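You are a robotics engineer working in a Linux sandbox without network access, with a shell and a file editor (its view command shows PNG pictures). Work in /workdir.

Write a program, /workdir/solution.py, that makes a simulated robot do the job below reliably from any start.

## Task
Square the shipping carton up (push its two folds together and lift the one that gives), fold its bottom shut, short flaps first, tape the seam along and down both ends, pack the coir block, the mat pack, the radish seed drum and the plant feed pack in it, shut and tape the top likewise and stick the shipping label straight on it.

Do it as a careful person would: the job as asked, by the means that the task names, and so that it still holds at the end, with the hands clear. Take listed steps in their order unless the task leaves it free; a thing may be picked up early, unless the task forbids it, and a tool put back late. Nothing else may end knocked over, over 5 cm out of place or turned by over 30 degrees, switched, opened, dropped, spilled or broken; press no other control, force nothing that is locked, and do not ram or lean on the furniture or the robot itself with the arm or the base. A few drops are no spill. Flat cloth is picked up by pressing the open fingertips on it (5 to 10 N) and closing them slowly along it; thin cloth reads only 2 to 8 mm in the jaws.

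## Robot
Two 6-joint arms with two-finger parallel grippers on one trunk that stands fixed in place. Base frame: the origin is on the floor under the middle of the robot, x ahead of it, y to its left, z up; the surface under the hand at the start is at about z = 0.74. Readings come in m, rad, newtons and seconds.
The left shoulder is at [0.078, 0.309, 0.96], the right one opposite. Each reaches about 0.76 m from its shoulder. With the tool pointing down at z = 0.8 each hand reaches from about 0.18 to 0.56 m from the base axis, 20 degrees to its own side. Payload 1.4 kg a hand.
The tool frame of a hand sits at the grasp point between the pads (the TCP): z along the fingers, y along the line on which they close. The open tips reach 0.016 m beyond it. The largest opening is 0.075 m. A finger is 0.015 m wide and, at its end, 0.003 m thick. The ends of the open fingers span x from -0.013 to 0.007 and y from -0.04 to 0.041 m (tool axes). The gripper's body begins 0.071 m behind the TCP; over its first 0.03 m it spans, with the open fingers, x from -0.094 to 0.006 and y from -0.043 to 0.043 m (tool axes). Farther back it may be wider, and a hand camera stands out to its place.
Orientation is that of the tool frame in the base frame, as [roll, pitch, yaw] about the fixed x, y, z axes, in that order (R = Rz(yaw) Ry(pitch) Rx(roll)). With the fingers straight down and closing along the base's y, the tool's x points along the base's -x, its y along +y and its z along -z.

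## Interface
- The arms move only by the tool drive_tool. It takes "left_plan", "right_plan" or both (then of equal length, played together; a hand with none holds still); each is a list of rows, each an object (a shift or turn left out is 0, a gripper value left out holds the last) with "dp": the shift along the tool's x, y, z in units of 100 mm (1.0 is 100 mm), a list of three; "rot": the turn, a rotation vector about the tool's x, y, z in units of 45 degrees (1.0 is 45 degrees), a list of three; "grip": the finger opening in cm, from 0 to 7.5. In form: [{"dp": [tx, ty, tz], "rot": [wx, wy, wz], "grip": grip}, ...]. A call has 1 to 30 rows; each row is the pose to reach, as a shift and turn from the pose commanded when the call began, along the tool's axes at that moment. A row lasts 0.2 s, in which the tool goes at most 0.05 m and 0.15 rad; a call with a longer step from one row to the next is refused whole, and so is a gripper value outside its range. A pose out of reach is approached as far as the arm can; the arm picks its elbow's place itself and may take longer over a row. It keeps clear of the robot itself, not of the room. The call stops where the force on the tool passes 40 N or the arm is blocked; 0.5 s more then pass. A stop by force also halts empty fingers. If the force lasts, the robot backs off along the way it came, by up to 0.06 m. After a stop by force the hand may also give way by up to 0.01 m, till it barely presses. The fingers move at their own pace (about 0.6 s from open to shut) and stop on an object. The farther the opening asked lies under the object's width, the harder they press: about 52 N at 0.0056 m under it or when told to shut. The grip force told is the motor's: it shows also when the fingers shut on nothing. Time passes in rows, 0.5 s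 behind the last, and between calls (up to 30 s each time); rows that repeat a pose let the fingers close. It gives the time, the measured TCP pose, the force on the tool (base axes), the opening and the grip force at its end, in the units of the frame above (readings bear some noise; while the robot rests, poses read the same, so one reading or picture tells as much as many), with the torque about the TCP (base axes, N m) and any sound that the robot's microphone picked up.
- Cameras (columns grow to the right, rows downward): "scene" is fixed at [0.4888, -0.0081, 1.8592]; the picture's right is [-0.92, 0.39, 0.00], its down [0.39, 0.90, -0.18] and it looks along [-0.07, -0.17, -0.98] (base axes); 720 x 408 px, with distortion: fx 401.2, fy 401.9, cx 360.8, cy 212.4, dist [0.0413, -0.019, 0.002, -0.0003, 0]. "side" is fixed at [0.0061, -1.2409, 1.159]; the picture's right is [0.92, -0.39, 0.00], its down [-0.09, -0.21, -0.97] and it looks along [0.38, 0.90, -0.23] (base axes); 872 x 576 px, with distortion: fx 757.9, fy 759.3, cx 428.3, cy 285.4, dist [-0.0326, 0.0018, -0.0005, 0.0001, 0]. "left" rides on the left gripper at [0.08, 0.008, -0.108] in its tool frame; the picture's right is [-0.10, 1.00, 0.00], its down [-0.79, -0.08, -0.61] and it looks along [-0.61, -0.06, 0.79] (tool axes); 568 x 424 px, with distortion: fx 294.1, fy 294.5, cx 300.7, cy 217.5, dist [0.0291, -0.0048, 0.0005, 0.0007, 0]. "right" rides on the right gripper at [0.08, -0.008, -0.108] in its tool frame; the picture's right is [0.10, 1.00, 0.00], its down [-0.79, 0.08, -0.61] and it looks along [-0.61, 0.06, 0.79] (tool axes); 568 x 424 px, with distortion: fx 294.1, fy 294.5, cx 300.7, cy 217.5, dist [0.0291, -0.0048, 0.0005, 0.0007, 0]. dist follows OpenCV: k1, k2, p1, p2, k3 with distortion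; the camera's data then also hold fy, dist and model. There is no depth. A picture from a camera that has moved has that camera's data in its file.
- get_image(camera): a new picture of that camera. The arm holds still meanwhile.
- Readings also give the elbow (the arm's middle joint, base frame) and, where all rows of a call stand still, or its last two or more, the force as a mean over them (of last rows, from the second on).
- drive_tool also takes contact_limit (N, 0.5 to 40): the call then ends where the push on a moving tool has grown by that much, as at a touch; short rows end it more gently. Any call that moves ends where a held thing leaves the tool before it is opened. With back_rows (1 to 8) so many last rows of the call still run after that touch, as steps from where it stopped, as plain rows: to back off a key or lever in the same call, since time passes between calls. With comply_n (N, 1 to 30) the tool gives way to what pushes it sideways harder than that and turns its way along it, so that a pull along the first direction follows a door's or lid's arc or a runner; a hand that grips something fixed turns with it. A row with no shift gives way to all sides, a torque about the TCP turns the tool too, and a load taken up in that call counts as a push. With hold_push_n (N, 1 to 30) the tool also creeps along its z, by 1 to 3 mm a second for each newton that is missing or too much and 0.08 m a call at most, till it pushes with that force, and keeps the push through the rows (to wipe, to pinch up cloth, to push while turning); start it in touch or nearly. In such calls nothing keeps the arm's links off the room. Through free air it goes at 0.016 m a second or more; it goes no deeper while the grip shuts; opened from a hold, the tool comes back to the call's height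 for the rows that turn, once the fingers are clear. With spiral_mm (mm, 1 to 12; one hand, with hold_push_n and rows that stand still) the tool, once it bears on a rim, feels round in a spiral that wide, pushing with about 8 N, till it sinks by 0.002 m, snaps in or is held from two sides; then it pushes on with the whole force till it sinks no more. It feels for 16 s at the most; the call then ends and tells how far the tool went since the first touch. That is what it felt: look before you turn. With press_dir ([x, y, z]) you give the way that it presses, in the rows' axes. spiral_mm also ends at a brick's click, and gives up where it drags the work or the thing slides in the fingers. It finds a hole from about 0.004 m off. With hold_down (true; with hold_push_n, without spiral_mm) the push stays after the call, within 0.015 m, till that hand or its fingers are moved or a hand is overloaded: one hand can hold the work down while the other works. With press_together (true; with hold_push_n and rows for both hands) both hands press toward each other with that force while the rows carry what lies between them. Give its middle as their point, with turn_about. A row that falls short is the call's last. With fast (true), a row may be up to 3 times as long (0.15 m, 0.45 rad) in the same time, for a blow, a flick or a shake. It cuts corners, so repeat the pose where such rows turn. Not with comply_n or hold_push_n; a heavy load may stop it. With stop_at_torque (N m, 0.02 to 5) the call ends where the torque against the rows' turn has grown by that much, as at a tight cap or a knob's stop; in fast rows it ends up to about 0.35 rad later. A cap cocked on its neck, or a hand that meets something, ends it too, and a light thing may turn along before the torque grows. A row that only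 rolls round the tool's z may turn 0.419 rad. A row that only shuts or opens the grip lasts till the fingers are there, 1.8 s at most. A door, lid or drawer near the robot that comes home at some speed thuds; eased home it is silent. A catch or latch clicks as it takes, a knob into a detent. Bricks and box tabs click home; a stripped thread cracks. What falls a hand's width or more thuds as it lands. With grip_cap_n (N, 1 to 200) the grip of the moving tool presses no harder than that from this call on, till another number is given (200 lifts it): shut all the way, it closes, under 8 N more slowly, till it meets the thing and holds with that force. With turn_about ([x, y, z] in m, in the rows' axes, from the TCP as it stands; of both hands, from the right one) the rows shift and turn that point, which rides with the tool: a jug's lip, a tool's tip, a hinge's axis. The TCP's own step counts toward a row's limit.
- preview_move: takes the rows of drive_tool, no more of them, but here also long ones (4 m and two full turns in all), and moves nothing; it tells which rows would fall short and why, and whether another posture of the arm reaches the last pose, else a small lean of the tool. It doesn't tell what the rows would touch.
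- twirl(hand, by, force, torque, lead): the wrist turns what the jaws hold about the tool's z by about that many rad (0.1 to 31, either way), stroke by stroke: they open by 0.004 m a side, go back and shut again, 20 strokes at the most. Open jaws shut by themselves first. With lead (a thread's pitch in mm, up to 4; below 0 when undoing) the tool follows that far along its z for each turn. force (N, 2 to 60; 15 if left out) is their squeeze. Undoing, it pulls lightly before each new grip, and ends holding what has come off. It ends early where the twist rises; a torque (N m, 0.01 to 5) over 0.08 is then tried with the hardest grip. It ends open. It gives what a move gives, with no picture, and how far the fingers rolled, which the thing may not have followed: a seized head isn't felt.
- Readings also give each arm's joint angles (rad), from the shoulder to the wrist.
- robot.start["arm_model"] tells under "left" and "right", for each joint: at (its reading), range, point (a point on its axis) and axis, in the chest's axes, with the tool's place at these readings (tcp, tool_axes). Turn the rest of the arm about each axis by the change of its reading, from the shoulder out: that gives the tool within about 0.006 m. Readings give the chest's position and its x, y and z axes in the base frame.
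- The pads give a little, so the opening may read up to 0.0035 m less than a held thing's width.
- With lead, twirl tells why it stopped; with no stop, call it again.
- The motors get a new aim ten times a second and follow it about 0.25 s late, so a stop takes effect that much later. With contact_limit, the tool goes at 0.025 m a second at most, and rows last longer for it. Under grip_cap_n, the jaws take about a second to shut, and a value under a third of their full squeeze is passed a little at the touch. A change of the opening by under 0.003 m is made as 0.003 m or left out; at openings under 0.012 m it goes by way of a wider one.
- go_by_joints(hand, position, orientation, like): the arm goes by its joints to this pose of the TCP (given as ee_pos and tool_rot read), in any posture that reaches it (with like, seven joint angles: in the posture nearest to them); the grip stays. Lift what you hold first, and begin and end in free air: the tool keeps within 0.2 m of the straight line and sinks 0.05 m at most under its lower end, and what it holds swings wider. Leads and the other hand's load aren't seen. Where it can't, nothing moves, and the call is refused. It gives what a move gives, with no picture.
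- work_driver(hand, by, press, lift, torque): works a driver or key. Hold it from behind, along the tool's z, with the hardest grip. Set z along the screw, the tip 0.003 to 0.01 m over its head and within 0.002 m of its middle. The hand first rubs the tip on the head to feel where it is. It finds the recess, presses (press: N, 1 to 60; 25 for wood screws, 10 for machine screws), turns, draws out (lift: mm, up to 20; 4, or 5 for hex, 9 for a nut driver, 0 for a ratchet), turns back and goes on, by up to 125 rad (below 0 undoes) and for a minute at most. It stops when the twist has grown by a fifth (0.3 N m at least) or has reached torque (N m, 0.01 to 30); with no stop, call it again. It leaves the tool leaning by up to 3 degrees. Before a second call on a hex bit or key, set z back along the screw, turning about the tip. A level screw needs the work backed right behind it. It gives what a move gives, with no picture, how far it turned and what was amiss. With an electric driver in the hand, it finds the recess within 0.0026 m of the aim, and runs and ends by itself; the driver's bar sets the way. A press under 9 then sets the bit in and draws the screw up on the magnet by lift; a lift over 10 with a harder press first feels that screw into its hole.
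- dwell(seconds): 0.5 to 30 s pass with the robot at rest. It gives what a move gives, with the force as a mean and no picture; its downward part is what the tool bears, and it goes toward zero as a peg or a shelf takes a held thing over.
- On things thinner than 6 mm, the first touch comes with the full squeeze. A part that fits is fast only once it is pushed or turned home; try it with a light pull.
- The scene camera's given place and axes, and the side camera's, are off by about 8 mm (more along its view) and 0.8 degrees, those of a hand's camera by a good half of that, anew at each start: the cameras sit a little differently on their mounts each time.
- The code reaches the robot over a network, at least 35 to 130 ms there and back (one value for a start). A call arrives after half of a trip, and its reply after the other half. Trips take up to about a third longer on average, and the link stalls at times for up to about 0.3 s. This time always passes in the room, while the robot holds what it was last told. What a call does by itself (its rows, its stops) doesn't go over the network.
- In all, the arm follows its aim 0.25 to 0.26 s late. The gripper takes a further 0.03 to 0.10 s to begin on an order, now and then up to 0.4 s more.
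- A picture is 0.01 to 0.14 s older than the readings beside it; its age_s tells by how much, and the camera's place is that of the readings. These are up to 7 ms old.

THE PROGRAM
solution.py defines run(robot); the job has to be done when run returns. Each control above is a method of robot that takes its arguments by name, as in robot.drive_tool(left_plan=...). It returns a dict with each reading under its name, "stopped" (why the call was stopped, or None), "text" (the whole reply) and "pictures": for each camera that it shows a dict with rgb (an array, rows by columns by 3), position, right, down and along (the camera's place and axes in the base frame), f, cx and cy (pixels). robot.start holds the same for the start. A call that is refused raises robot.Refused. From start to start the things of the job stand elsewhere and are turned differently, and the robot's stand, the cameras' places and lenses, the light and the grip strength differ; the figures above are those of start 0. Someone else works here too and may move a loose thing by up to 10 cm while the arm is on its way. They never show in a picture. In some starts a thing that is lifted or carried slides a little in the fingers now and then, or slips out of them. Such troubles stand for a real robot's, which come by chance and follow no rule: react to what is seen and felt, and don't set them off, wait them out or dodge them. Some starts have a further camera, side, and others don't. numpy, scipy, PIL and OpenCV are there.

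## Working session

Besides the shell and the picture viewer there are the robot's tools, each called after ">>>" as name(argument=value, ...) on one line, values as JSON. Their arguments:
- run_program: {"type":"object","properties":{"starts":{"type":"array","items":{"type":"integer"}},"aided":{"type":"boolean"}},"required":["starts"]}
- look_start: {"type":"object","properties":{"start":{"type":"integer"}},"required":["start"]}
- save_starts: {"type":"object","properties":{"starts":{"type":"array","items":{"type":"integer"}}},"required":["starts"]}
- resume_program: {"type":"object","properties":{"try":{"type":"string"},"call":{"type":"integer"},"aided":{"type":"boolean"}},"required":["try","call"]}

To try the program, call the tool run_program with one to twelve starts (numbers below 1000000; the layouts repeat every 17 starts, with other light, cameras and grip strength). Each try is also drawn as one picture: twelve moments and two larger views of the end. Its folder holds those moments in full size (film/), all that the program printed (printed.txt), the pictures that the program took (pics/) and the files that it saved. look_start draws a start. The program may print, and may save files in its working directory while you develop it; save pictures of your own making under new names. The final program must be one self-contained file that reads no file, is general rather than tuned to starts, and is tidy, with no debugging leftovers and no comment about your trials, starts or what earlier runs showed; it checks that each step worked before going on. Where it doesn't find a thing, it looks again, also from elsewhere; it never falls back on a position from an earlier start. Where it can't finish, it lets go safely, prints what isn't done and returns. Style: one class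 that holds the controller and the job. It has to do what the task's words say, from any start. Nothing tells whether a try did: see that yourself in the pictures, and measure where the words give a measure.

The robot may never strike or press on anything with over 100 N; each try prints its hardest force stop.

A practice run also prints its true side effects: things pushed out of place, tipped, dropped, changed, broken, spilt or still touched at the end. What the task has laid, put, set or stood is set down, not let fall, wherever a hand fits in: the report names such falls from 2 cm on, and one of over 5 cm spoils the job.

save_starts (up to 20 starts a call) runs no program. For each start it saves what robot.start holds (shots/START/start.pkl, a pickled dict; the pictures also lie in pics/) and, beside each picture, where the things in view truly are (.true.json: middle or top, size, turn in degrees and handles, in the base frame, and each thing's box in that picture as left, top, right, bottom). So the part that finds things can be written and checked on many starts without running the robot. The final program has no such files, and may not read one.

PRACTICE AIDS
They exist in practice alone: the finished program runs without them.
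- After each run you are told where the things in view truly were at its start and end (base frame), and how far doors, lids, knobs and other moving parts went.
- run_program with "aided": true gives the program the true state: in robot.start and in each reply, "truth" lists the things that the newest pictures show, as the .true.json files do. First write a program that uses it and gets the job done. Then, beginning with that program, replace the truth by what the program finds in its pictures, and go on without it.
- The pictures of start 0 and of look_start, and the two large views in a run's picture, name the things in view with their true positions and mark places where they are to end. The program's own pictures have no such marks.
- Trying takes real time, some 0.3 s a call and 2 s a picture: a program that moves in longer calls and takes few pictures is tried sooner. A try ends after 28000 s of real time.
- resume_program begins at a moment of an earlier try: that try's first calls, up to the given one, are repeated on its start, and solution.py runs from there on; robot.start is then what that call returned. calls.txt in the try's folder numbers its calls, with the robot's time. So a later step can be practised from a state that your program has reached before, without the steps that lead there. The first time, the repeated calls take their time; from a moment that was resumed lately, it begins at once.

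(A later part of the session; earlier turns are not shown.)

```bash
cd /workdir && python3 - <<'E'
from ed import *
sub('''        self.lift_off(other, 0.015)
        dabs = self.press_pose(other, place + np.linspace(0.05, -0.05, 9)[:, None] * lid.R[:, 0])
        self.travel(**{other: dabs[0]._replace(p=dabs[0].p + 0.015 * Z)})
        self.move(0.07, **{other: [Way(way.p + up * Z, way.R, None, -force * Z) for way in dabs
                                   for up, force in ((0.01, 0), (0, 0), (0, 9), (0, 0), (0.01, 0))]})
        self.lift_off(other)
''','''        self.lift_off(other, 0.015)
        self.press_label(other, place)

    def press_label(self, hand, place):
        """Dabs the label down from end to end."""
        dabs = self.press_pose(hand, place + np.linspace(0.05, -0.05, 9)[:, None] * self.lid().R[:, 0])
        self.travel(**{hand: dabs[0]._replace(p=dabs[0].p + 0.015 * Z, grip=0.036)})
        self.move(0.07, **{hand: [Way(way.p + up * Z, way.R, None, -force * Z) for way in dabs
                                  for up, force in ((0.01, 0), (0, 0), (0, 9), (0, 0), (0.01, 0))]})
        self.pressed = True
        self.lift_off(hand)
''')
sub('''        dabs = self.press_pose(hand, place + np.linspace''','''        self.stow(OTHER[hand])
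        dabs = self.press_pose(hand, place + np.linspace''')
sub('''        self.peeled = True
''','''        self.peeled, self.pressed = True, False
''')
sub('''        self.heard, self.tape_force, self.nudged, self.peeled = "", TAPE_FORCE, False, False
''','''        self.heard, self.tape_force = "", TAPE_FORCE
        self.nudged = self.peeled = self.pressed = False
''')
sub('''            return "sticking the label on", self.stick_label
''','''            return "sticking the label on", self.stick_label
        if not self.pressed:
            return "pressing the label on", self.press_label, self.nearer_hand(self.label.p), self.label.p
''')
sub('''"the label": not self.label}''','''"the label": not (self.label and self.pressed)}''')
E
./Q 113_start171 '>> squaring' '>> standing' | grep -vE "^   (park|squaring|spot)" | cut -c1-200 | head -75 | awk 'NR<20 || NR>30' ; sed -n '79,112p' src/60_carton.py
```

```text
>> squaring the carton
244 L 493,190,804 e-4,0,-1 r1 F-8,-1,3 g0
245 R 451,-210,815 e0,-1,1 r0 F-8,1,1 g0
   confirm .92/313 at 479,-9,751 y-97 w2 0,0,0,0 0,0,0,0 err 1,0,-1 max 2
251 L 495,188,763 e-2,0,-1 r1 F0,1,3 g0
252 L 493,190,757 e-1,2,-2 r1 F3,3,10 g0
253 L 494,192,756 e0,2,3 r1 F3,1,10 g0
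254 L 494,193,757 e0,1,3 r1 F0,0,8 g0
255 R 448,-213,761 e-3,-3,0 r1 F-3,-1,10 g0
256 R 449,-210,765 e-2,-2,-5 r1 F0,-1,-5 g0
257 R 448,-207,768 e-4,-2,-6 r1 F0,-1,-5 g0
258 R 449,-202,770 e-3,-2,-5 r1 F0,-1,-4 g0
259 R 448,-199,770 e-4,-2,-6 r1 F-1,-2,-4 g0
260 R 448,-194,770 e-5,-1,-6 r1 F-1,-1,-2 g0
261 R 451,-190,771 e-3,-2,-5 r1 F-3,-2,0 g0 # w2 [.487,.068,.747] y-97 t0
262 L 492,190,757 e-1,-2,3 r1 F-1,1,7 g0 R 458,-153,780 e4,28,5 r4 F-7,-1,1 g0 # w2 [.489,.074,.747] y-97 t0
TROUBLE the fingers have missed the fold square_up:1396
263 L 492,191,759 e0,1,2 r0 F-5,-1,0 g0 R 460,-143,783 e2,10,3 r2 F-8,-1,2 g0 # w2 [.489,.074,.747] y-96 t0
264 L 492,186,763 e0,-4,6 r2 F-4,0,1 g15 # w2 [.488,.058,.747] y-96 t0
279 L 498,183,807 e-1,0,0 r1 F-13,0,0 g0
280 R 458,-210,810 e1,2,0 r1 F-8,-3,2 g0
   confirm .95/303 at 482,-18,748 y-96 w2 0,0,0,0 0,0,0,0 err 2,-1,-3 max 4
286 L 499,182,766 e0,0,1 r0 F1,1,2 g0
287 L 499,185,757 e0,3,-5 r1 F0,1,6 g0
288 L 500,188,756 e1,3,2 r1 F3,-1,8 g0
289 L 499,188,756 e0,0,2 r1 F-11,-2,7 g0
290 R 455,-212,762 e-2,0,4 r0 F-3,-2,6 g0
291 L 498,185,757 e-1,-2,3 r1 F-11,1,8 g0 R 459,-180,762 e-1,1,2 r1 F-10,-11,2 g0 # w2 [.489,.072,.747] y-96 t0
292 L 496,180,758 e-3,-7,4 r1 F-4,20,6 g0 R 458,-172,763 e-1,9,2 r1 F-11,-27,2 g0 # w2 [.489,.074,.747] y-96 t0
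293 L 497,183,758 e-2,-5,5 r1 F1,20,6 g0 R 459,-169,774 e0,9,-8 r2 F10,-20,-1 g0 # w2 [.49,.077,.75] y-96 t2
294 L 501,204,757 e0,0,0 r0 F1,-1,1 g0 R 465,-9,869 e0,0,0 r0 F-6,-6,-1 g0
    ! stopped : stopped in row 26 (right hand): the force on the tool passed its limit at 52 N  # w101 [.491,.087,.749] y-96 t1
TROUBLE a move was cut short: stopped in row 26 (right hand): the force on the tool passed its limit at 52 N 
295 L 501,204,757 e0,0,0 r0 F1,2,1 g0 R 462,-12,865 e-2,-2,-3 r1 F6,4,0 g0
296 L 502,199,762 e0,-5,5 r2 F2,1,2 g14 # w108 [.49,.075,.756] y-97 t3
297 L 502,205,788 e1,1,-8 r1 F9,2,-5 g15 # w111 [.49,.084,.766] y-97 t10
299 L 504,209,786 e1,3,-3 r1 F-3,-1,2 g15 R 461,-13,862 e-2,-2,-3 r1 F9,7,1 g0 # w111 [.491,.085,.766] y-97 t10
300 R 461,-14,862 e-1,-2,-4 r1 F2,1,0 g15 # w113 [.49,.086,.766] y-98 t10
301 R 463,-15,942 e0,-3,-8 r1 F12,9,4 g15 # w90 [.471,.087,.798] y-107 t15
303 R 317,-393,1028 e-2,1,2 r0 F5,1,4 g15 # b:0,0,1,0 w59 [.465,.069,.747] y-106 t0
304 L 317,390,1022 e-2,-3,3 r0 F5,1,4 g15
305 L 406,115,903 e-1,1,-2 r0 F-8,2,-1 g0
306 R 411,-160,900 e-3,-1,-1 r1 F-9,1,0 g0
   guesses [.18,.18,.04,.04,.18,.37,.66] .656
   carton .66/366 at 456,32,813 y-106 w60 0,0,2,-1 2,1,-1,0 err 2,0,-1 max 2
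== 312 squaring the carton
>> squaring the carton
313 L 504,233,802 e-3,2,-2 r1 F2,-1,4 g0
314 R 407,-104,916 e-4,0,-4 r1 F0,-2,4 g60
   confirm .82/282 at 456,33,812 y-106 w60 0,-1,4,0 -1,0,-1,0 err 2,0,-2 max 3
NEAR square_up:1379 {'l:feed': 3}
320 L 493,188,762 e-2,-1,0 r0 F2,2,2 g0
321 L 490,190,756 e-2,2,-2 r1 F0,3,9 g0
322 L 491,193,755 e1,2,3 r1 F0,0,10 g0
323 L 491,193,756 e0,0,2 r1 F-8,-1,8 g0
324 R 419,-77,880 e0,-1,0 r0 F1,0,4 g60 # b:0,0,1,0 w57 [.467,.074,.747] y-106 t0
325 L 490,192,755 e-1,-2,2 r1 F-7,0,8 g0 R 447,25,894 e1,8,-3 r1 F-7,-5,3 g60 # b:0,0,1,0 w108 [.468,.073,.748] y-105 t1
NEAR square_up:1405 {'l:feed': 0}
326 L 496,216,799 e-2,-1,-4 r1 F0,-2,-4 g0 # b:0,0,1,0 w107 [.467,.073,.747] y-105 t0
327 L 286,456,1020 e1,0,1 r1 F5,1,4 g0 # b:0,0,1,0 w108 [.467,.073,.747] y-105 t0
328 R 466,88,863 e0,2,4 r1 F-9,-10,4 g60 # b:0,0,1,0 w135 [.473,.086,.747] y-105 t0
330 R 421,-63,934 e-1,0,-4 r1 F6,5,0 g60 # b:0,0,1,0 w92 [.467,.079,.747] y-105 t0
331 R 391,-71,992 e1,0,-1 r0 F-9,-1,-5 g0
332 L 389,217,975 e-1,1,-3 r1 F-9,-2,-3 g0
            height = self.tip(lifter)[2] + 0.0095
            rise = height - corner(2)[2]
            for off in np.linspace(0.024, 0.004, 6):
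                go(0.04, lifts=[beside(2, off=off * u)])
                rise += 0.7 * (height - self.tip(lifter)[2])
        elif first < start:
            go(0.05, lifts=[beside(first - 1, off=0.025 * u)])
        fold += ((rest - fold) @ u + 0.003) * u
        if first < start:
            go(0.04, [stop(first, 4 * u - 5 * Z)], [beside(first), beside(first, -9 * u)])
            if (self.pose(lifter).p - self.aim(lifter).p) @ u < -0.015:
                raise Trouble("the fingers have missed the fold")
            bend(beside, [first])
            bend(beside, [max(first, 11)], speed=0.02)
            bend(beside, [angle for angle in (15, 20, 30, 45, 60, 75, 90, 104) if angle > first])
            self.wait(6)
            go(0.1, [stop(2, -2 * Z)], [beside(angle, off=off * u) for angle, off in ((90, 0), (75, 0), (60, 0), (45, 0.003), (35, 0.03))])
            go(0.1, lifts=[beside(35, off=0.03 * u + 0.07 * Z), astride(55, off=0.03 * (u + Z))], hold=2)
        go(0.06, lifts=[astride(start + 8, off=0.022 * u), astride(start, off=0.014 * u)])
        bend(astride, np.linspace(start, 100, 7), 4)
        go(0.1, [stop(60, off=0.05 * Z - 0.025 * u)])
        self.note("carton", *map(opened, (30, 50, 110)))
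        self.stow(stopper, outward=35)
        go(0.05, lifts=[astride(angle, -u - 5 * Z) for angle in (112, 124, 136)])
        self.wait(15)
        go(0.06, lifts=[astride(angle, off=off * (u + Z)) for angle, off in ((130, 0), (110, 0.003), (95, 0.006), (85, 0.012), (80, 0.04))])
        self.note("carton", *map(opened, (135, 85)))

    def carry_carton(self, end, spot, yaw, upright=True):
        """Takes the carton by a long flap of one end and stands it, with that end up, at a spot or as nearly so as a hand can."""
        carton = self.things["carton"]
        opening, plates = end * carton.R[:, 1], carton_plates(carton)
        points = np.vstack([lattice(plate) for plate in plates.values()])
        axis, tip = unit(np.cross(opening, Z)), upright * np.arccos(min(opening[2], 1)) / DEG
```

```bash
cd /workdir && grep "^== " runs/113_start172/log.txt | tail -2; cat rs; ./rs 113_start172 $(grep "^== " runs/113_start172/log.txt | tail -1 | cut -d' ' -f2); cat new.py | head -20; ./mk - st.py new.py
```

```text
== 753 putting the tape gun back
== 790 sticking the label on
#!/usr/bin/env python3
# rs RUN MARK : writes st.py (state for a resume) and tells the call number
import sys,pickle,glob,zlib
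d=glob.glob(f'/workdir/runs/{sys.argv[1]}*')[0]; b=open(f'{d}/mark_{sys.argv[2]}.pk','rb').read()
open('/workdir/st.py','w').write(f'STATE={b!r}\n'); print(d,'call',pickle.loads(zlib.decompress(b))[0])
/workdir/runs/113_start172 call 790
NEW={}
```

>>> resume_program(try="113_start172", call=790, aided=true)

```text
start 172: the program ran to its end; ended at 1491 s after 2 calls; force stops 0; side effects: none; picture: runs/114_start172/film.png
truly, at the start (base frame, m): shipping carton middle [0.337, -0.026, 0.75], turned -2.0 degrees; coir block middle [0.609, 0.209, 0.764], turned 57.0 degrees; shipping carton inside top [0.336, -0.07, 0.826], turned -2.0 degrees; mat pack middle [0.283, 0.182, 0.762], turned -163.0 degrees; radish seed drum middle [0.487, -0.256, 0.77], turned 141.0 degrees; plant feed pack middle [0.28, -0.238, 0.769], turned -122.0 degrees; shipping label middle [0.407, 0.359, 0.823], turned -80.0 degrees; shipping carton left bottom flap middle [0.304, -0.109, 0.756], turned to 0.0 degrees (shut 90.0, open 0.0); shipping carton front bottom flap middle [0.334, -0.114, 0.75], turned to 0.0 degrees (shut 90.0, open 0.0); shipping carton left wall middle [0.307, -0.025, 0.756], turned to 2.0 degrees (shut 90.0, open 0.0); shipping carton back bottom flap middle [0.484, -0.119, 0.759], turned to 0.0 degrees (shut 90.0, open 0.0); shipping carton left top flap middle [0.31, 0.06, 0.756], turned to 0.0 degrees (shut 90.0, open 0.0); shipping carton front top flap middle [0.34, 0.063, 0.75], turned to 0.0 degrees (shut 90.0, open 0.0); shipping carton back wall middle [0.487, -0.031, 0.759], turned to 178.0 degrees (shut 90.0, open 0.0); label feeder middle [0.432, 0.364, 0.785], turned -80.0 degrees; shipping carton right bottom flap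 middle [0.514, -0.117, 0.752], turned to -0.0 degrees (shut 90.0, open 0.0)
truly, at the end (base frame, m): shipping carton middle [0.385, -0.103, 0.8], turned 156.0 degrees; mat pack middle [0.346, -0.027, 0.769], turned -116.0 degrees; shipping label middle [0.43, -0.013, 0.853], turned -114.0 degrees; shipping carton front top flap middle [0.4, -0.068, 0.851], turned to 90.2 degrees (shut 90.0, open 0.0); shipping carton right top flap middle [0.354, -0.006, 0.847], turned to 90.0 degrees (shut 90.0, open 0.0); shipping carton left top flap middle [0.481, -0.061, 0.847], turned to 90.0 degrees (shut 90.0, open 0.0); shipping carton back top flap middle [0.435, 0.001, 0.851], turned to 90.3 degrees (shut 90.0, open 0.0); shipping carton front bottom flap middle [0.4, -0.068, 0.75], turned to 90.0 degrees (shut 90.0, open 0.0); shipping carton left wall middle [0.515, -0.077, 0.8], turned to 91.3 degrees (shut 90.0, open 0.0); shipping carton right wall middle [0.32, 0.01, 0.8], turned to 91.3 degrees (shut 90.0, open 0.0); shipping carton back wall middle [0.451, 0.036, 0.8], turned to 88.6 degrees (shut 90.0, open 0.0); shipping carton back bottom flap middle [0.435, 0.001, 0.75], turned to 90.0 degrees (shut 90.0, open 0.0); green tape gun middle [0.436, -0.47, 0.777], turned -4.0 degrees; leaflet middle [0.717, -0.071, 0.88], turned -86.0 degrees; label feeder middle [0.432, 0.364, 0.785], turned -80.0 degrees
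truly, parts that move: shipping carton left bottom flap turns from 90 (shut) to 0 (open) degrees: 0 at the start, -1.5 to 155.5 on the way, 89.7 at the end; shipping carton front bottom flap turns from 90 (shut) to 0 (open) degrees: 0 at the start, -7.6 to 90.4 on the way, 90 at the end; shipping carton left wall turns from 90 (shut) to 0 (open) degrees: 2 at the start, 2 to 135 on the way, 91.3 at the end; shipping carton back bottom flap turns from 90 (shut) to 0 (open) degrees: 0 at the start, -24.9 to 90.5 on the way, 90 at the end; shipping carton left top flap turns from 90 (shut) to 0 (open) degrees: 0 at the start, -0.5 to 140.8 on the way, 90 at the end; shipping carton front top flap turns from 90 (shut) to 0 (open) degrees: 0 at the start, -5.4 to 90.4 on the way, 90.2 at the end; shipping carton back wall turns from 90 (shut) to 0 (open) degrees: 178 at the start, 45 to 178 on the way, 88.6 at the end; shipping carton right bottom flap turns from 90 (shut) to 0 (open) degrees: -0 at the start, -0.1 to 151 on the way, 89.7 at the end
```

```bash
cd /workdir; cut -c1-200 runs/114_start172/log.txt | head; cat runs/114_start172/printed.txt | head -5; grep -n "STATE" -B3 -A14 dev.py | cut -c1-220 | head -50
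```

```text
EXC AttributeError("'Dev' object has no attribute 'pressed'") work_on:2342 next_step:2283
real 4 cpu 3 clock 1484.0
101-def run(robot):
102-    t0 = time.time(); spy = Spy(robot); C = globals().get('Dry', Dev)
103-    try:
104:        if 'STATE' in globals():
105:            s = C.__new__(C); spy.n, name, st, T = pickle.loads(zlib.decompress(STATE)); vars(s).update(globals().get('NEW', {}) | st); s.robot = spy; spy.T = T
106-            if spy.fake:
107-                for h in SIDE: robot.setp(h, *s.arms[h].command); robot.st[h + '_finger_gap'] = s.gap(h)
108-            if s.work: s.zones['work'] = s.rehearse(Packer.closing_steps, s.work)
109-            else: s.plan_work()
110-            s.work_on(); s.stow(*SIDE)
111-        else:
112-            s = C(spy); s.keep(s.first_view); s.do_job()
113-        if s.label: log('DONE')
114-    except Exception as e:
115-        log('EXC', repr(e), Dev.where(0, e)); s.pic('side', 'scene')
116-    finally:
117-        log('real', round(time.time() - t0), 'cpu', round(time.process_time()), 'clock', s.reading['clock'])
```

```bash
cd /workdir && echo "NEW={'pressed':False}" > new.py && ./mk - st.py new.py
```

```text
(no output)
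```

>>> resume_program(try="113_start172", call=790, aided=true)

```text
start 172: the program ran to its end; ended at 1557 s after 34 calls; force stops 0; side effects: none; picture: runs/115_start172/film.png
truly, at the start (base frame, m): shipping carton middle [0.337, -0.026, 0.75], turned -2.0 degrees; coir block middle [0.609, 0.209, 0.764], turned 57.0 degrees; shipping carton inside top [0.336, -0.07, 0.826], turned -2.0 degrees; mat pack middle [0.283, 0.182, 0.762], turned -163.0 degrees; radish seed drum middle [0.487, -0.256, 0.77], turned 141.0 degrees; plant feed pack middle [0.28, -0.238, 0.769], turned -122.0 degrees; shipping label middle [0.407, 0.359, 0.823], turned -80.0 degrees; shipping carton left bottom flap middle [0.304, -0.109, 0.756], turned to 0.0 degrees (shut 90.0, open 0.0); shipping carton front bottom flap middle [0.334, -0.114, 0.75], turned to 0.0 degrees (shut 90.0, open 0.0); shipping carton left wall middle [0.307, -0.025, 0.756], turned to 2.0 degrees (shut 90.0, open 0.0); shipping carton back bottom flap middle [0.484, -0.119, 0.759], turned to 0.0 degrees (shut 90.0, open 0.0); shipping carton left top flap middle [0.31, 0.06, 0.756], turned to 0.0 degrees (shut 90.0, open 0.0); shipping carton front top flap middle [0.34, 0.063, 0.75], turned to 0.0 degrees (shut 90.0, open 0.0); shipping carton back wall middle [0.487, -0.031, 0.759], turned to 178.0 degrees (shut 90.0, open 0.0); label feeder middle [0.432, 0.364, 0.785], turned -80.0 degrees; shipping carton right bottom flap middle [0.514, -0.117, 0.752], turned to -0.0 degrees (shut 90.0, open 0.0)
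truly, at the end (base frame, m): shipping carton middle [0.383, -0.102, 0.8], turned 156.0 degrees; shipping label middle [0.428, -0.013, 0.853], turned -114.0 degrees; green tape gun middle [0.436, -0.47, 0.777], turned -4.0 degrees; label feeder middle [0.432, 0.364, 0.785], turned -80.0 degrees
truly, parts that move: shipping carton left bottom flap turns from 90 (shut) to 0 (open) degrees: 0 at the start, 0 to 0 on the way, 0 at the end; shipping carton front bottom flap turns from 90 (shut) to 0 (open) degrees: 0 at the start, 0 to 90 on the way, 90 at the end; shipping carton left wall turns from 90 (shut) to 0 (open) degrees: 2 at the start, 2 to 91.3 on the way, 91.3 at the end; shipping carton back bottom flap turns from 90 (shut) to 0 (open) degrees: 0 at the start, 0 to 0 on the way, 0 at the end; shipping carton left top flap turns from 90 (shut) to 0 (open) degrees: 0 at the start, 0 to 90 on the way, 90 at the end; shipping carton front top flap turns from 90 (shut) to 0 (open) degrees: 0 at the start, 0 to 90.2 on the way, 90.2 at the end; shipping carton back wall turns from 90 (shut) to 0 (open) degrees: 178 at the start, 88.6 to 178 on the way, 88.7 at the end; shipping carton right bottom flap turns from 90 (shut) to 0 (open) degrees: -0 at the start, -0 to 89.7 on the way, 89.7 at the end
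While pressing the label on: a move was cut short: left hand out of reach, approached as far as the arm can.
```

```bash
cd /workdir && cut -c1-200 runs/115_start172/log.txt | head -40
```

```text
>> pressing the label on
 791 1493s L -102,485,1120 e0,0,0 r0 F2,2,-4 g0
    ! left hand out of reach, approached as far as the arm can : row 7 (row 7: joint 1 at its end (1 is at the shoulder); short by 0.005 m and 0.017 rad)
TROUBLE a move was cut short: left hand out of reach, approached as far as the arm can press_label:2146 stow:960 travel:949 move:697 play:2397 play:721 send:2393 send:746
 792 1494s L -98,487,1122 e4,3,2 r2 F1,1,-5 g0 R 356,-172,958 e0,0,-3 r0 F1,-1,3 g0
 793 1495s L -98,487,1122 e4,3,2 r2 F1,1,-3 g15
 794 1497s L -100,489,1165 e2,4,5 r2 F2,0,-7 g15
 796 1499s L -101,490,1158 e-2,3,-4 r1 F1,0,-5 g15 R 355,-172,956 e0,0,-2 r0 F0,-1,3 g0
 797 1500s R 355,-172,955 e0,0,-3 r1 F-1,-1,2 g15
 798 1502s R 354,-173,1043 e-1,-1,0 r0 F0,2,-4 g15
 800 1507s L 320,395,1017 e1,-1,-4 r1 F-2,2,2 g15
 801 1510s R 318,-394,1018 e-2,2,1 r1 F4,0,3 g15
 802 1513s R 341,-190,959 e0,-1,-4 r1 F-6,1,-1 g0
 803 1516s L 330,125,970 e-2,2,-5 r1 F-7,1,-3 g0
   carton 0.87/460 at 416,-32,803 y156 w90 90,90,90,90 90,90,90,90 err -2,1,3 max 4
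   spot gun 0.00/0.0 NO
   spot gun 0.00/0.0 NO
   check label 0.8167609 [0.0, 0.036, 0.002] -0.076
== 809 pressing the label on
>> pressing the label on
 810 1524s R 138,-562,1015 e1,2,1 r1 F3,-5,4 g0
 811 1526s L 468,-19,883 e-3,-2,-2 r1 F-10,8,-2 g37
 813 1537s L 378,25,875 e-2,1,-4 r0 F2,0,-5 g37
      box b:89,89,90,90 t:90,90,90,90 w91 [0.383, -0.102, 0.8] y156 t90
 814 1539s L 378,24,905 e-2,1,-4 r0 F1,0,-5 g37
 815 1541s L 332,125,973 e0,2,-2 r1 F7,-4,1 g0
 816 1545s R 342,-191,961 e0,-2,-3 r1 F-6,1,-2 g0
   carton 0.84/461 at 415,-31,802 y156 w91 90,90,90,90 90,90,90,90 err -1,2,2 max 3
   spot gun 0.45/0.0 NO err 20,-1,1 -0
   spot gun 0.45/0.0 NO err 21,-1,1 -0
   check label 0.8117444 [0.001, 0.037, 0.002] 0.601
== 822 pressing the label on
 823 1553s L 132,566,1020 e1,-1,1 r0 F2,4,4 g0
 824 1557s R 137,-563,1015 e0,2,1 r0 F3,-4,5 g0
DONE
real 62 cpu 4 clock 1557.0
```

```bash
cd /workdir; echo "NEW={}" > new.py; ./fin && cat > /tmp/unused.py <<'E'
import ast,re,collections,builtins
src=open('/workdir/solution.py').read(); t=ast.parse(src)
words=collections.Counter(re.findall(r'[A-Za-z_]\w*',src))
defs=[]
for n in ast.walk(t):
    if isinstance(n,(ast.FunctionDef,ast.ClassDef)): defs.append(n.name)
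    if isinstance(n,(ast.Import,ast.ImportFrom)): defs+=[a.asname or a.name for a in n.names]
for n in t.body:
    if isinstance(n,ast.Assign): defs+=[x.id for tg in n.targets for x in ast.walk(tg) if isinstance(x,ast.Name)]
print('unused',[d for d in defs if words[d]<2])
for f in ast.walk(t):
    if isinstance(f,ast.FunctionDef):
        st={x.id for x in ast.walk(f) if isinstance(x,ast.Name) and isinstance(x.ctx,ast.Store)}|{a.arg for a in f.args.args}
        ld={x.id for x in ast.walk(f) if isinstance(x,ast.Name) and isinstance(x.ctx,ast.Load)}
        if st-ld-{'_','self'}: print(f.name,st-ld-{'_','self'})
sa={x.attr for x in ast.walk(t) if isinstance(x,ast.Attribute) and isinstance(x.ctx,ast.Store)}|{k.arg for x in ast.walk(t) if isinstance(x,ast.Call) and getattr(x.func,'id','') in('Record','changed') for k in x.keywords}
la={x.attr for x in ast.walk(t) if isinstance(x,ast.Attribute) and isinstance(x.ctx,ast.Load)}
print('attrs',sa-la)
allst={x.id for x in ast.walk(t) if isinstance(x,ast.Name) and isinstance(x.ctx,ast.Store)}|{x.arg for x in ast.walk(t) if isinstance(x,ast.arg)}|set(defs)
print('undefined',{x.id for x in ast.walk(t) if isinstance(x,ast.Name)}-allst-set(dir(builtins)))
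print('classes',[n.name for n in t.body if isinstance(n,ast.ClassDef)],'maxlen',max(map(len,src.split('\n'))))
E
python3 /tmp/unused.py; grep -nE "#" solution.py | grep -v -- "-----" | cut -c1-170; grep -nEi "truth|open\(|pickle|start [0-9]|trial|debug|earlier run|print\(" solution.py | cut -c1-150; sed -n 1,40p solution.py | cut -c1-170
```

```text
  2326  16565 133018 solution.py
unused ['__init__']
attrs {None}
undefined {'trouble', 'refusal'}
classes ['Trouble', 'Packer'] maxlen 163
441:# A pixel has a colour if all its terms are positive; light, red and blue are its tints relative to the table's.
466:# For each kind of thing, the colours that points on it show; a minus means any other colour.
2287:            print("The carton is packed, taped and labelled.")
2291:            print(f"Stopped, because {trouble}. Not done: {', '.join(filter(left.get, left))}.")
2304:            print(f"While {task}: {trouble}.")
"""Squares, tapes, packs and labels a shipping carton with two soft arms.

Lengths are in metres, forces in newtons, joint angles in radians and all other angles in degrees.
"""
from collections import Counter, namedtuple
from contextlib import suppress
from copy import copy, deepcopy
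from itertools import product
from types import SimpleNamespace as Record

import cv2
import numpy as np
from scipy.ndimage import gaussian_filter1d, minimum_filter1d
from scipy.sparse.csgraph import dijkstra
from scipy.spatial.transform import Rotation

# ---------------------------------------------------------------- geometry

DEG = np.pi / 180
X, Y, Z = EYE = np.eye(3)
ZERO = np.zeros(3)
DOWN = np.diag([-1.0, 1.0, -1.0])
Box = namedtuple("Box", "centre half axes")
Way = namedtuple("Way", "p R grip push", defaults=(None, ZERO))


class Trouble(Exception):
    """A step cannot be done or did not work."""


def vec(*values):
    return np.array(values, float)


def norm(v):
    return np.linalg.norm(v, axis=-1)


def unit(v):
    return np.asarray(v, float) / np.maximum(norm(v), 1e-12)[..., None]
```

```bash
cd /workdir && wc -l solution.py && cp solution.py /tmp/before.py && ./fin && cmp solution.py /tmp/before.py && echo same && grep -n "truth\|open(\|imwrite" solution.py | head
```

```text
2326 solution.py
  2326  16565 133018 solution.py
same
```

>>> run_program(starts=[178,179,180,181,182,183,184,185,186,187,188,189])

```text
start 178: the program ran to its end; ended at 1503 s after 805 calls; force stops 0; side effects: none; picture: runs/116_start178/film.png
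truly, at the start (base frame, m): shipping carton middle [0.342, -0.039, 0.739], turned -66.0 degrees; coir block middle [0.681, 0.071, 0.753], turned 171.0 degrees; shipping carton inside top [0.301, -0.057, 0.815], turned -66.0 degrees; mat pack middle [0.554, -0.018, 0.751], turned -67.0 degrees; radish seed drum middle [0.19, -0.324, 0.759], turned 160.0 degrees; plant feed pack middle [0.418, -0.343, 0.758], turned 158.0 degrees; shipping label middle [0.481, 0.291, 0.812], turned -68.0 degrees; shipping carton back bottom flap middle [0.322, -0.212, 0.748], turned to 0.0 degrees (shut 90.0, open 0.0); shipping carton back wall middle [0.403, -0.176, 0.748], turned to 178.0 degrees (shut 90.0, open 0.0); shipping carton left wall middle [0.329, -0.011, 0.745], turned to 2.0 degrees (shut 90.0, open 0.0); shipping carton left bottom flap middle [0.252, -0.046, 0.745], turned to 0.0 degrees (shut 90.0, open 0.0); shipping carton front bottom flap middle [0.261, -0.075, 0.739], turned to 0.0 degrees (shut 90.0, open 0.0); shipping carton back top flap middle [0.484, -0.139, 0.748], turned to 0.0 degrees (shut 90.0, open 0.0); shipping carton right top flap middle [0.493, -0.168, 0.741], turned to -0.0 degrees (shut 90.0, open 0.0); shipping carton left top flap middle [0.407, 0.023, 0.745], turned to 0.0 degrees (shut 90.0, open 0.0); shipping carton front top flap middle [0.423, -0.002, 0.739], turned to 0.0 degrees (shut 90.0, open 0.0)
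truly, at the end (base frame, m): shipping carton middle [0.382, -0.101, 0.789], turned 158.0 degrees; coir block middle [0.468, -0.07, 0.76], turned -113.0 degrees; shipping carton inside top [0.411, -0.03, 0.745], turned 158.0 degrees; mat pack middle [0.347, -0.014, 0.758], turned 69.0 degrees; radish seed drum middle [0.416, -0.001, 0.764], turned -35.0 degrees; plant feed pack middle [0.403, -0.063, 0.761], turned 67.0 degrees; shipping label middle [0.426, -0.01, 0.842], turned -113.0 degrees; green tape gun middle [0.447, -0.474, 0.766], turned -14.0 degrees
truly, parts that move: shipping carton back bottom flap turns from 90 (shut) to 0 (open) degrees: 0 at the start, -10.2 to 90.5 on the way, 90 at the end; shipping carton back wall turns from 90 (shut) to 0 (open) degrees: 178 at the start, 45 to 178 on the way, 88.8 at the end; shipping carton left wall turns from 90 (shut) to 0 (open) degrees: 2 at the start, 2 to 135 on the way, 91.2 at the end; shipping carton left bottom flap turns from 90 (shut) to 0 (open) degrees: 0 at the start, 0 to 155.9 on the way, 89.7 at the end; shipping carton front bottom flap turns from 90 (shut) to 0 (open) degrees: 0 at the start, -2.6 to 90.5 on the way, 90 at the end; shipping carton back top flap turns from 90 (shut) to 0 (open) degrees: 0 at the start, -1.3 to 90.4 on the way, 90.3 at the end; shipping carton right top flap turns from 90 (shut) to 0 (open) degrees: -0 at the start, -1.7 to 144.7 on the way, 90 at the end; shipping carton left top flap turns from 90 (shut) to 0 (open) degrees: 0 at the start, -1.6 to 140.8 on the way, 90 at the end
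While taping the bottom: the roller is not where it should be.
The carton is packed, taped and labelled.

start 179: the program ran to its end; ended at 1563 s after 829 calls; force stops 0; side effects: none; picture: runs/116_start179/film.png
truly, at the start (base frame, m): shipping carton middle [0.466, 0.202, 0.735], turned 38.0 degrees; coir block middle [0.592, 0.512, 0.749], turned 117.0 degrees; shipping carton inside top [0.493, 0.167, 0.812], turned 38.0 degrees; mat pack middle [0.354, 0.364, 0.747], turned 120.0 degrees; radish seed drum middle [0.515, -0.126, 0.755], turned -91.0 degrees; plant feed pack middle [0.504, -0.009, 0.754], turned 162.0 degrees; shipping label middle [0.386, 0.53, 0.808], turned -81.0 degrees; shipping carton left top flap middle [0.39, 0.251, 0.741], turned to 0.0 degrees (shut 90.0, open 0.0); shipping carton front top flap middle [0.412, 0.272, 0.735], turned to 0.0 degrees (shut 90.0, open 0.0); label feeder middle [0.411, 0.534, 0.771], turned -81.0 degrees; shipping carton left wall middle [0.442, 0.184, 0.741], turned to 2.0 degrees (shut 90.0, open 0.0); shipping carton back top flap middle [0.53, 0.364, 0.744], turned to 0.0 degrees (shut 90.0, open 0.0); shipping carton right top flap middle [0.557, 0.379, 0.738], turned to -0.0 degrees (shut 90.0, open 0.0); shipping carton left bottom flap middle [0.494, 0.116, 0.741], turned to 0.0 degrees (shut 90.0, open 0.0); shipping carton back wall middle [0.585, 0.293, 0.744], turned to 178.0 degrees (shut 90.0, open 0.0); shipping carton front bottom flap middle [0.52, 0.131, 0.735], turned to 0.0 degrees (shut 90.0, open 0.0)
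truly, at the end (base frame, m): shipping carton middle [0.455, 0.038, 0.786], turned -24.0 degrees; coir block middle [0.476, -0.071, 0.756], turned -114.0 degrees; shipping carton inside top [0.424, -0.033, 0.741], turned -24.0 degrees; mat pack middle [0.354, -0.019, 0.754], turned -115.0 degrees; radish seed drum middle [0.433, -0.003, 0.759], turned -16.0 degrees; plant feed pack middle [0.408, -0.064, 0.758], turned 158.0 degrees; shipping label middle [0.435, -0.015, 0.838], turned -114.0 degrees; label feeder middle [0.411, 0.534, 0.771], turned -81.0 degrees
truly, parts that move: shipping carton left top flap turns from 90 (shut) to 0 (open) degrees: 0 at the start, -0.6 to 144.5 on the way, 91.1 at the end; shipping carton front top flap turns from 90 (shut) to 0 (open) degrees: 0 at the start, 0 to 90.5 on the way, 90.4 at the end; shipping carton left wall turns from 90 (shut) to 0 (open) degrees: 2 at the start, 2 to 135 on the way, 89.8 at the end; shipping carton back top flap turns from 90 (shut) to 0 (open) degrees: 0 at the start, -4.7 to 90.5 on the way, 90.4 at the end; shipping carton right top flap turns from 90 (shut) to 0 (open) degrees: -0 at the start, -0.6 to 140.7 on the way, 91 at the end; shipping carton left bottom flap turns from 90 (shut) to 0 (open) degrees: 0 at the start, 0 to 151.1 on the way, 89.7 at the end; shipping carton back wall turns from 90 (shut) to 0 (open) degrees: 178 at the start, 45 to 178 on the way, 90.2 at the end; shipping carton front bottom flap turns from 90 (shut) to 0 (open) degrees: 0 at the start, -3.9 to 90.7 on the way, 90 at the end
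While packing the mat pack: the mat pack is not in the fingers.
The carton is packed, taped and labelled.

start 180: the program ran to its end; ended at 1462 s after 798 calls; force stops 0; side effects: none; picture: runs/116_start180/film.png
truly, at the start (base frame, m): shipping carton middle [0.454, 0.058, 0.746], turned -65.0 degrees; coir block middle [0.481, 0.422, 0.76], turned -159.0 degrees; shipping carton inside top [0.414, 0.039, 0.822], turned -65.0 degrees; mat pack middle [0.27, 0.23, 0.758], turned -87.0 degrees; radish seed drum middle [0.658, 0.109, 0.766], turned 174.0 degrees; plant feed pack middle [0.705, -0.201, 0.765], turned -135.0 degrees; shipping label middle [0.261, 0.397, 0.819], turned -84.0 degrees; shipping carton front bottom flap middle [0.373, 0.02, 0.746], turned to 0.0 degrees (shut 90.0, open 0.0); shipping carton left bottom flap middle [0.364, 0.049, 0.752], turned to 0.0 degrees (shut 90.0, open 0.0); label feeder middle [0.287, 0.399, 0.781], turned -84.0 degrees; shipping carton back bottom flap middle [0.437, -0.116, 0.755], turned to 0.0 degrees (shut 90.0, open 0.0); shipping carton left wall middle [0.441, 0.085, 0.752], turned to 2.0 degrees (shut 90.0, open 0.0); shipping carton back wall middle [0.517, -0.078, 0.755], turned to 178.0 degrees (shut 90.0, open 0.0); shipping carton left top flap middle [0.518, 0.121, 0.752], turned to 0.0 degrees (shut 90.0, open 0.0); shipping carton front top flap middle [0.535, 0.095, 0.746], turned to 0.0 degrees (shut 90.0, open 0.0); shipping carton back top flap middle [0.598, -0.041, 0.755], turned to 0.0 degrees (shut 90.0, open 0.0)
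truly, at the end (base frame, m): shipping carton middle [0.389, -0.103, 0.796], turned 157.0 degrees; coir block middle [0.467, -0.079, 0.767], turned -111.0 degrees; shipping carton inside top [0.42, -0.033, 0.752], turned 157.0 degrees; mat pack middle [0.35, -0.021, 0.765], turned -112.0 degrees; radish seed drum middle [0.428, -0.001, 0.769], turned -79.0 degrees; plant feed pack middle [0.403, -0.064, 0.768], turned -22.0 degrees; shipping label middle [0.428, -0.016, 0.849], turned -115.0 degrees; label feeder middle [0.285, 0.424, 0.781], turned -85.0 degrees
truly, parts that move: shipping carton front bottom flap turns from 90 (shut) to 0 (open) degrees: 0 at the start, -2.3 to 90.8 on the way, 90 at the end; shipping carton left bottom flap turns from 90 (shut) to 0 (open) degrees: 0 at the start, 0 to 154.7 on the way, 89.7 at the end; shipping carton back bottom flap turns from 90 (shut) to 0 (open) degrees: 0 at the start, -8.9 to 90.6 on the way, 90 at the end; shipping carton left wall turns from 90 (shut) to 0 (open) degrees: 2 at the start, 2 to 135 on the way, 88.8 at the end; shipping carton back wall turns from 90 (shut) to 0 (open) degrees: 178 at the start, 45 to 178 on the way, 91.2 at the end; shipping carton left top flap turns from 90 (shut) to 0 (open) degrees: 0 at the start, -0.5 to 140.7 on the way, 90 at the end; shipping carton front top flap turns from 90 (shut) to 0 (open) degrees: 0 at the start, -6.9 to 90.4 on the way, 90.3 at the end; shipping carton back top flap turns from 90 (shut) to 0 (open) degrees: 0 at the start, -1.4 to 90.4 on the way, 90.3 at the end
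The carton is packed, taped and labelled.

start 181: the program ran to its end; ended at 1485 s after 823 calls; force stops 0; side effects: none; picture: runs/116_start181/film.png
truly, at the start (base frame, m): shipping carton middle [0.524, -0.202, 0.735], turned -132.0 degrees; coir block middle [0.466, 0.05, 0.75], turned -96.0 degrees; shipping carton inside top [0.491, -0.172, 0.812], turned -132.0 degrees; mat pack middle [0.65, 0.02, 0.748], turned -40.0 degrees; radish seed drum middle [0.59, -0.411, 0.756], turned 154.0 degrees; plant feed pack middle [0.67, -0.48, 0.755], turned 170.0 degrees; shipping label middle [0.692, 0.147, 0.809], turned -76.0 degrees; green tape gun middle [0.412, -0.643, 0.763], turned 14.0 degrees; shipping carton right wall middle [0.403, -0.336, 0.738], turned to 2.0 degrees (shut 90.0, open 0.0); shipping carton right bottom flap middle [0.34, -0.278, 0.738], turned to -0.0 degrees (shut 90.0, open 0.0); shipping carton right top flap middle [0.466, -0.392, 0.738], turned to -0.0 degrees (shut 90.0, open 0.0); shipping carton back wall middle [0.423, -0.313, 0.745], turned to 178.0 degrees (shut 90.0, open 0.0); shipping carton back bottom flap middle [0.357, -0.253, 0.745], turned to 0.0 degrees (shut 90.0, open 0.0); shipping carton back top flap middle [0.489, -0.373, 0.745], turned to 0.0 degrees (shut 90.0, open 0.0)
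truly, at the end (base frame, m): shipping carton middle [0.407, -0.103, 0.786], turned 156.0 degrees; coir block middle [0.494, -0.076, 0.757], turned 66.0 degrees; shipping carton inside top [0.438, -0.033, 0.741], turned 156.0 degrees; mat pack middle [0.374, -0.018, 0.755], turned 64.0 degrees; radish seed drum middle [0.447, -0.006, 0.759], turned -147.0 degrees; plant feed pack middle [0.426, -0.07, 0.758], turned 154.0 degrees; shipping label middle [0.45, -0.013, 0.839], turned -114.0 degrees; green tape gun middle [0.421, -0.647, 0.763], turned 13.0 degrees
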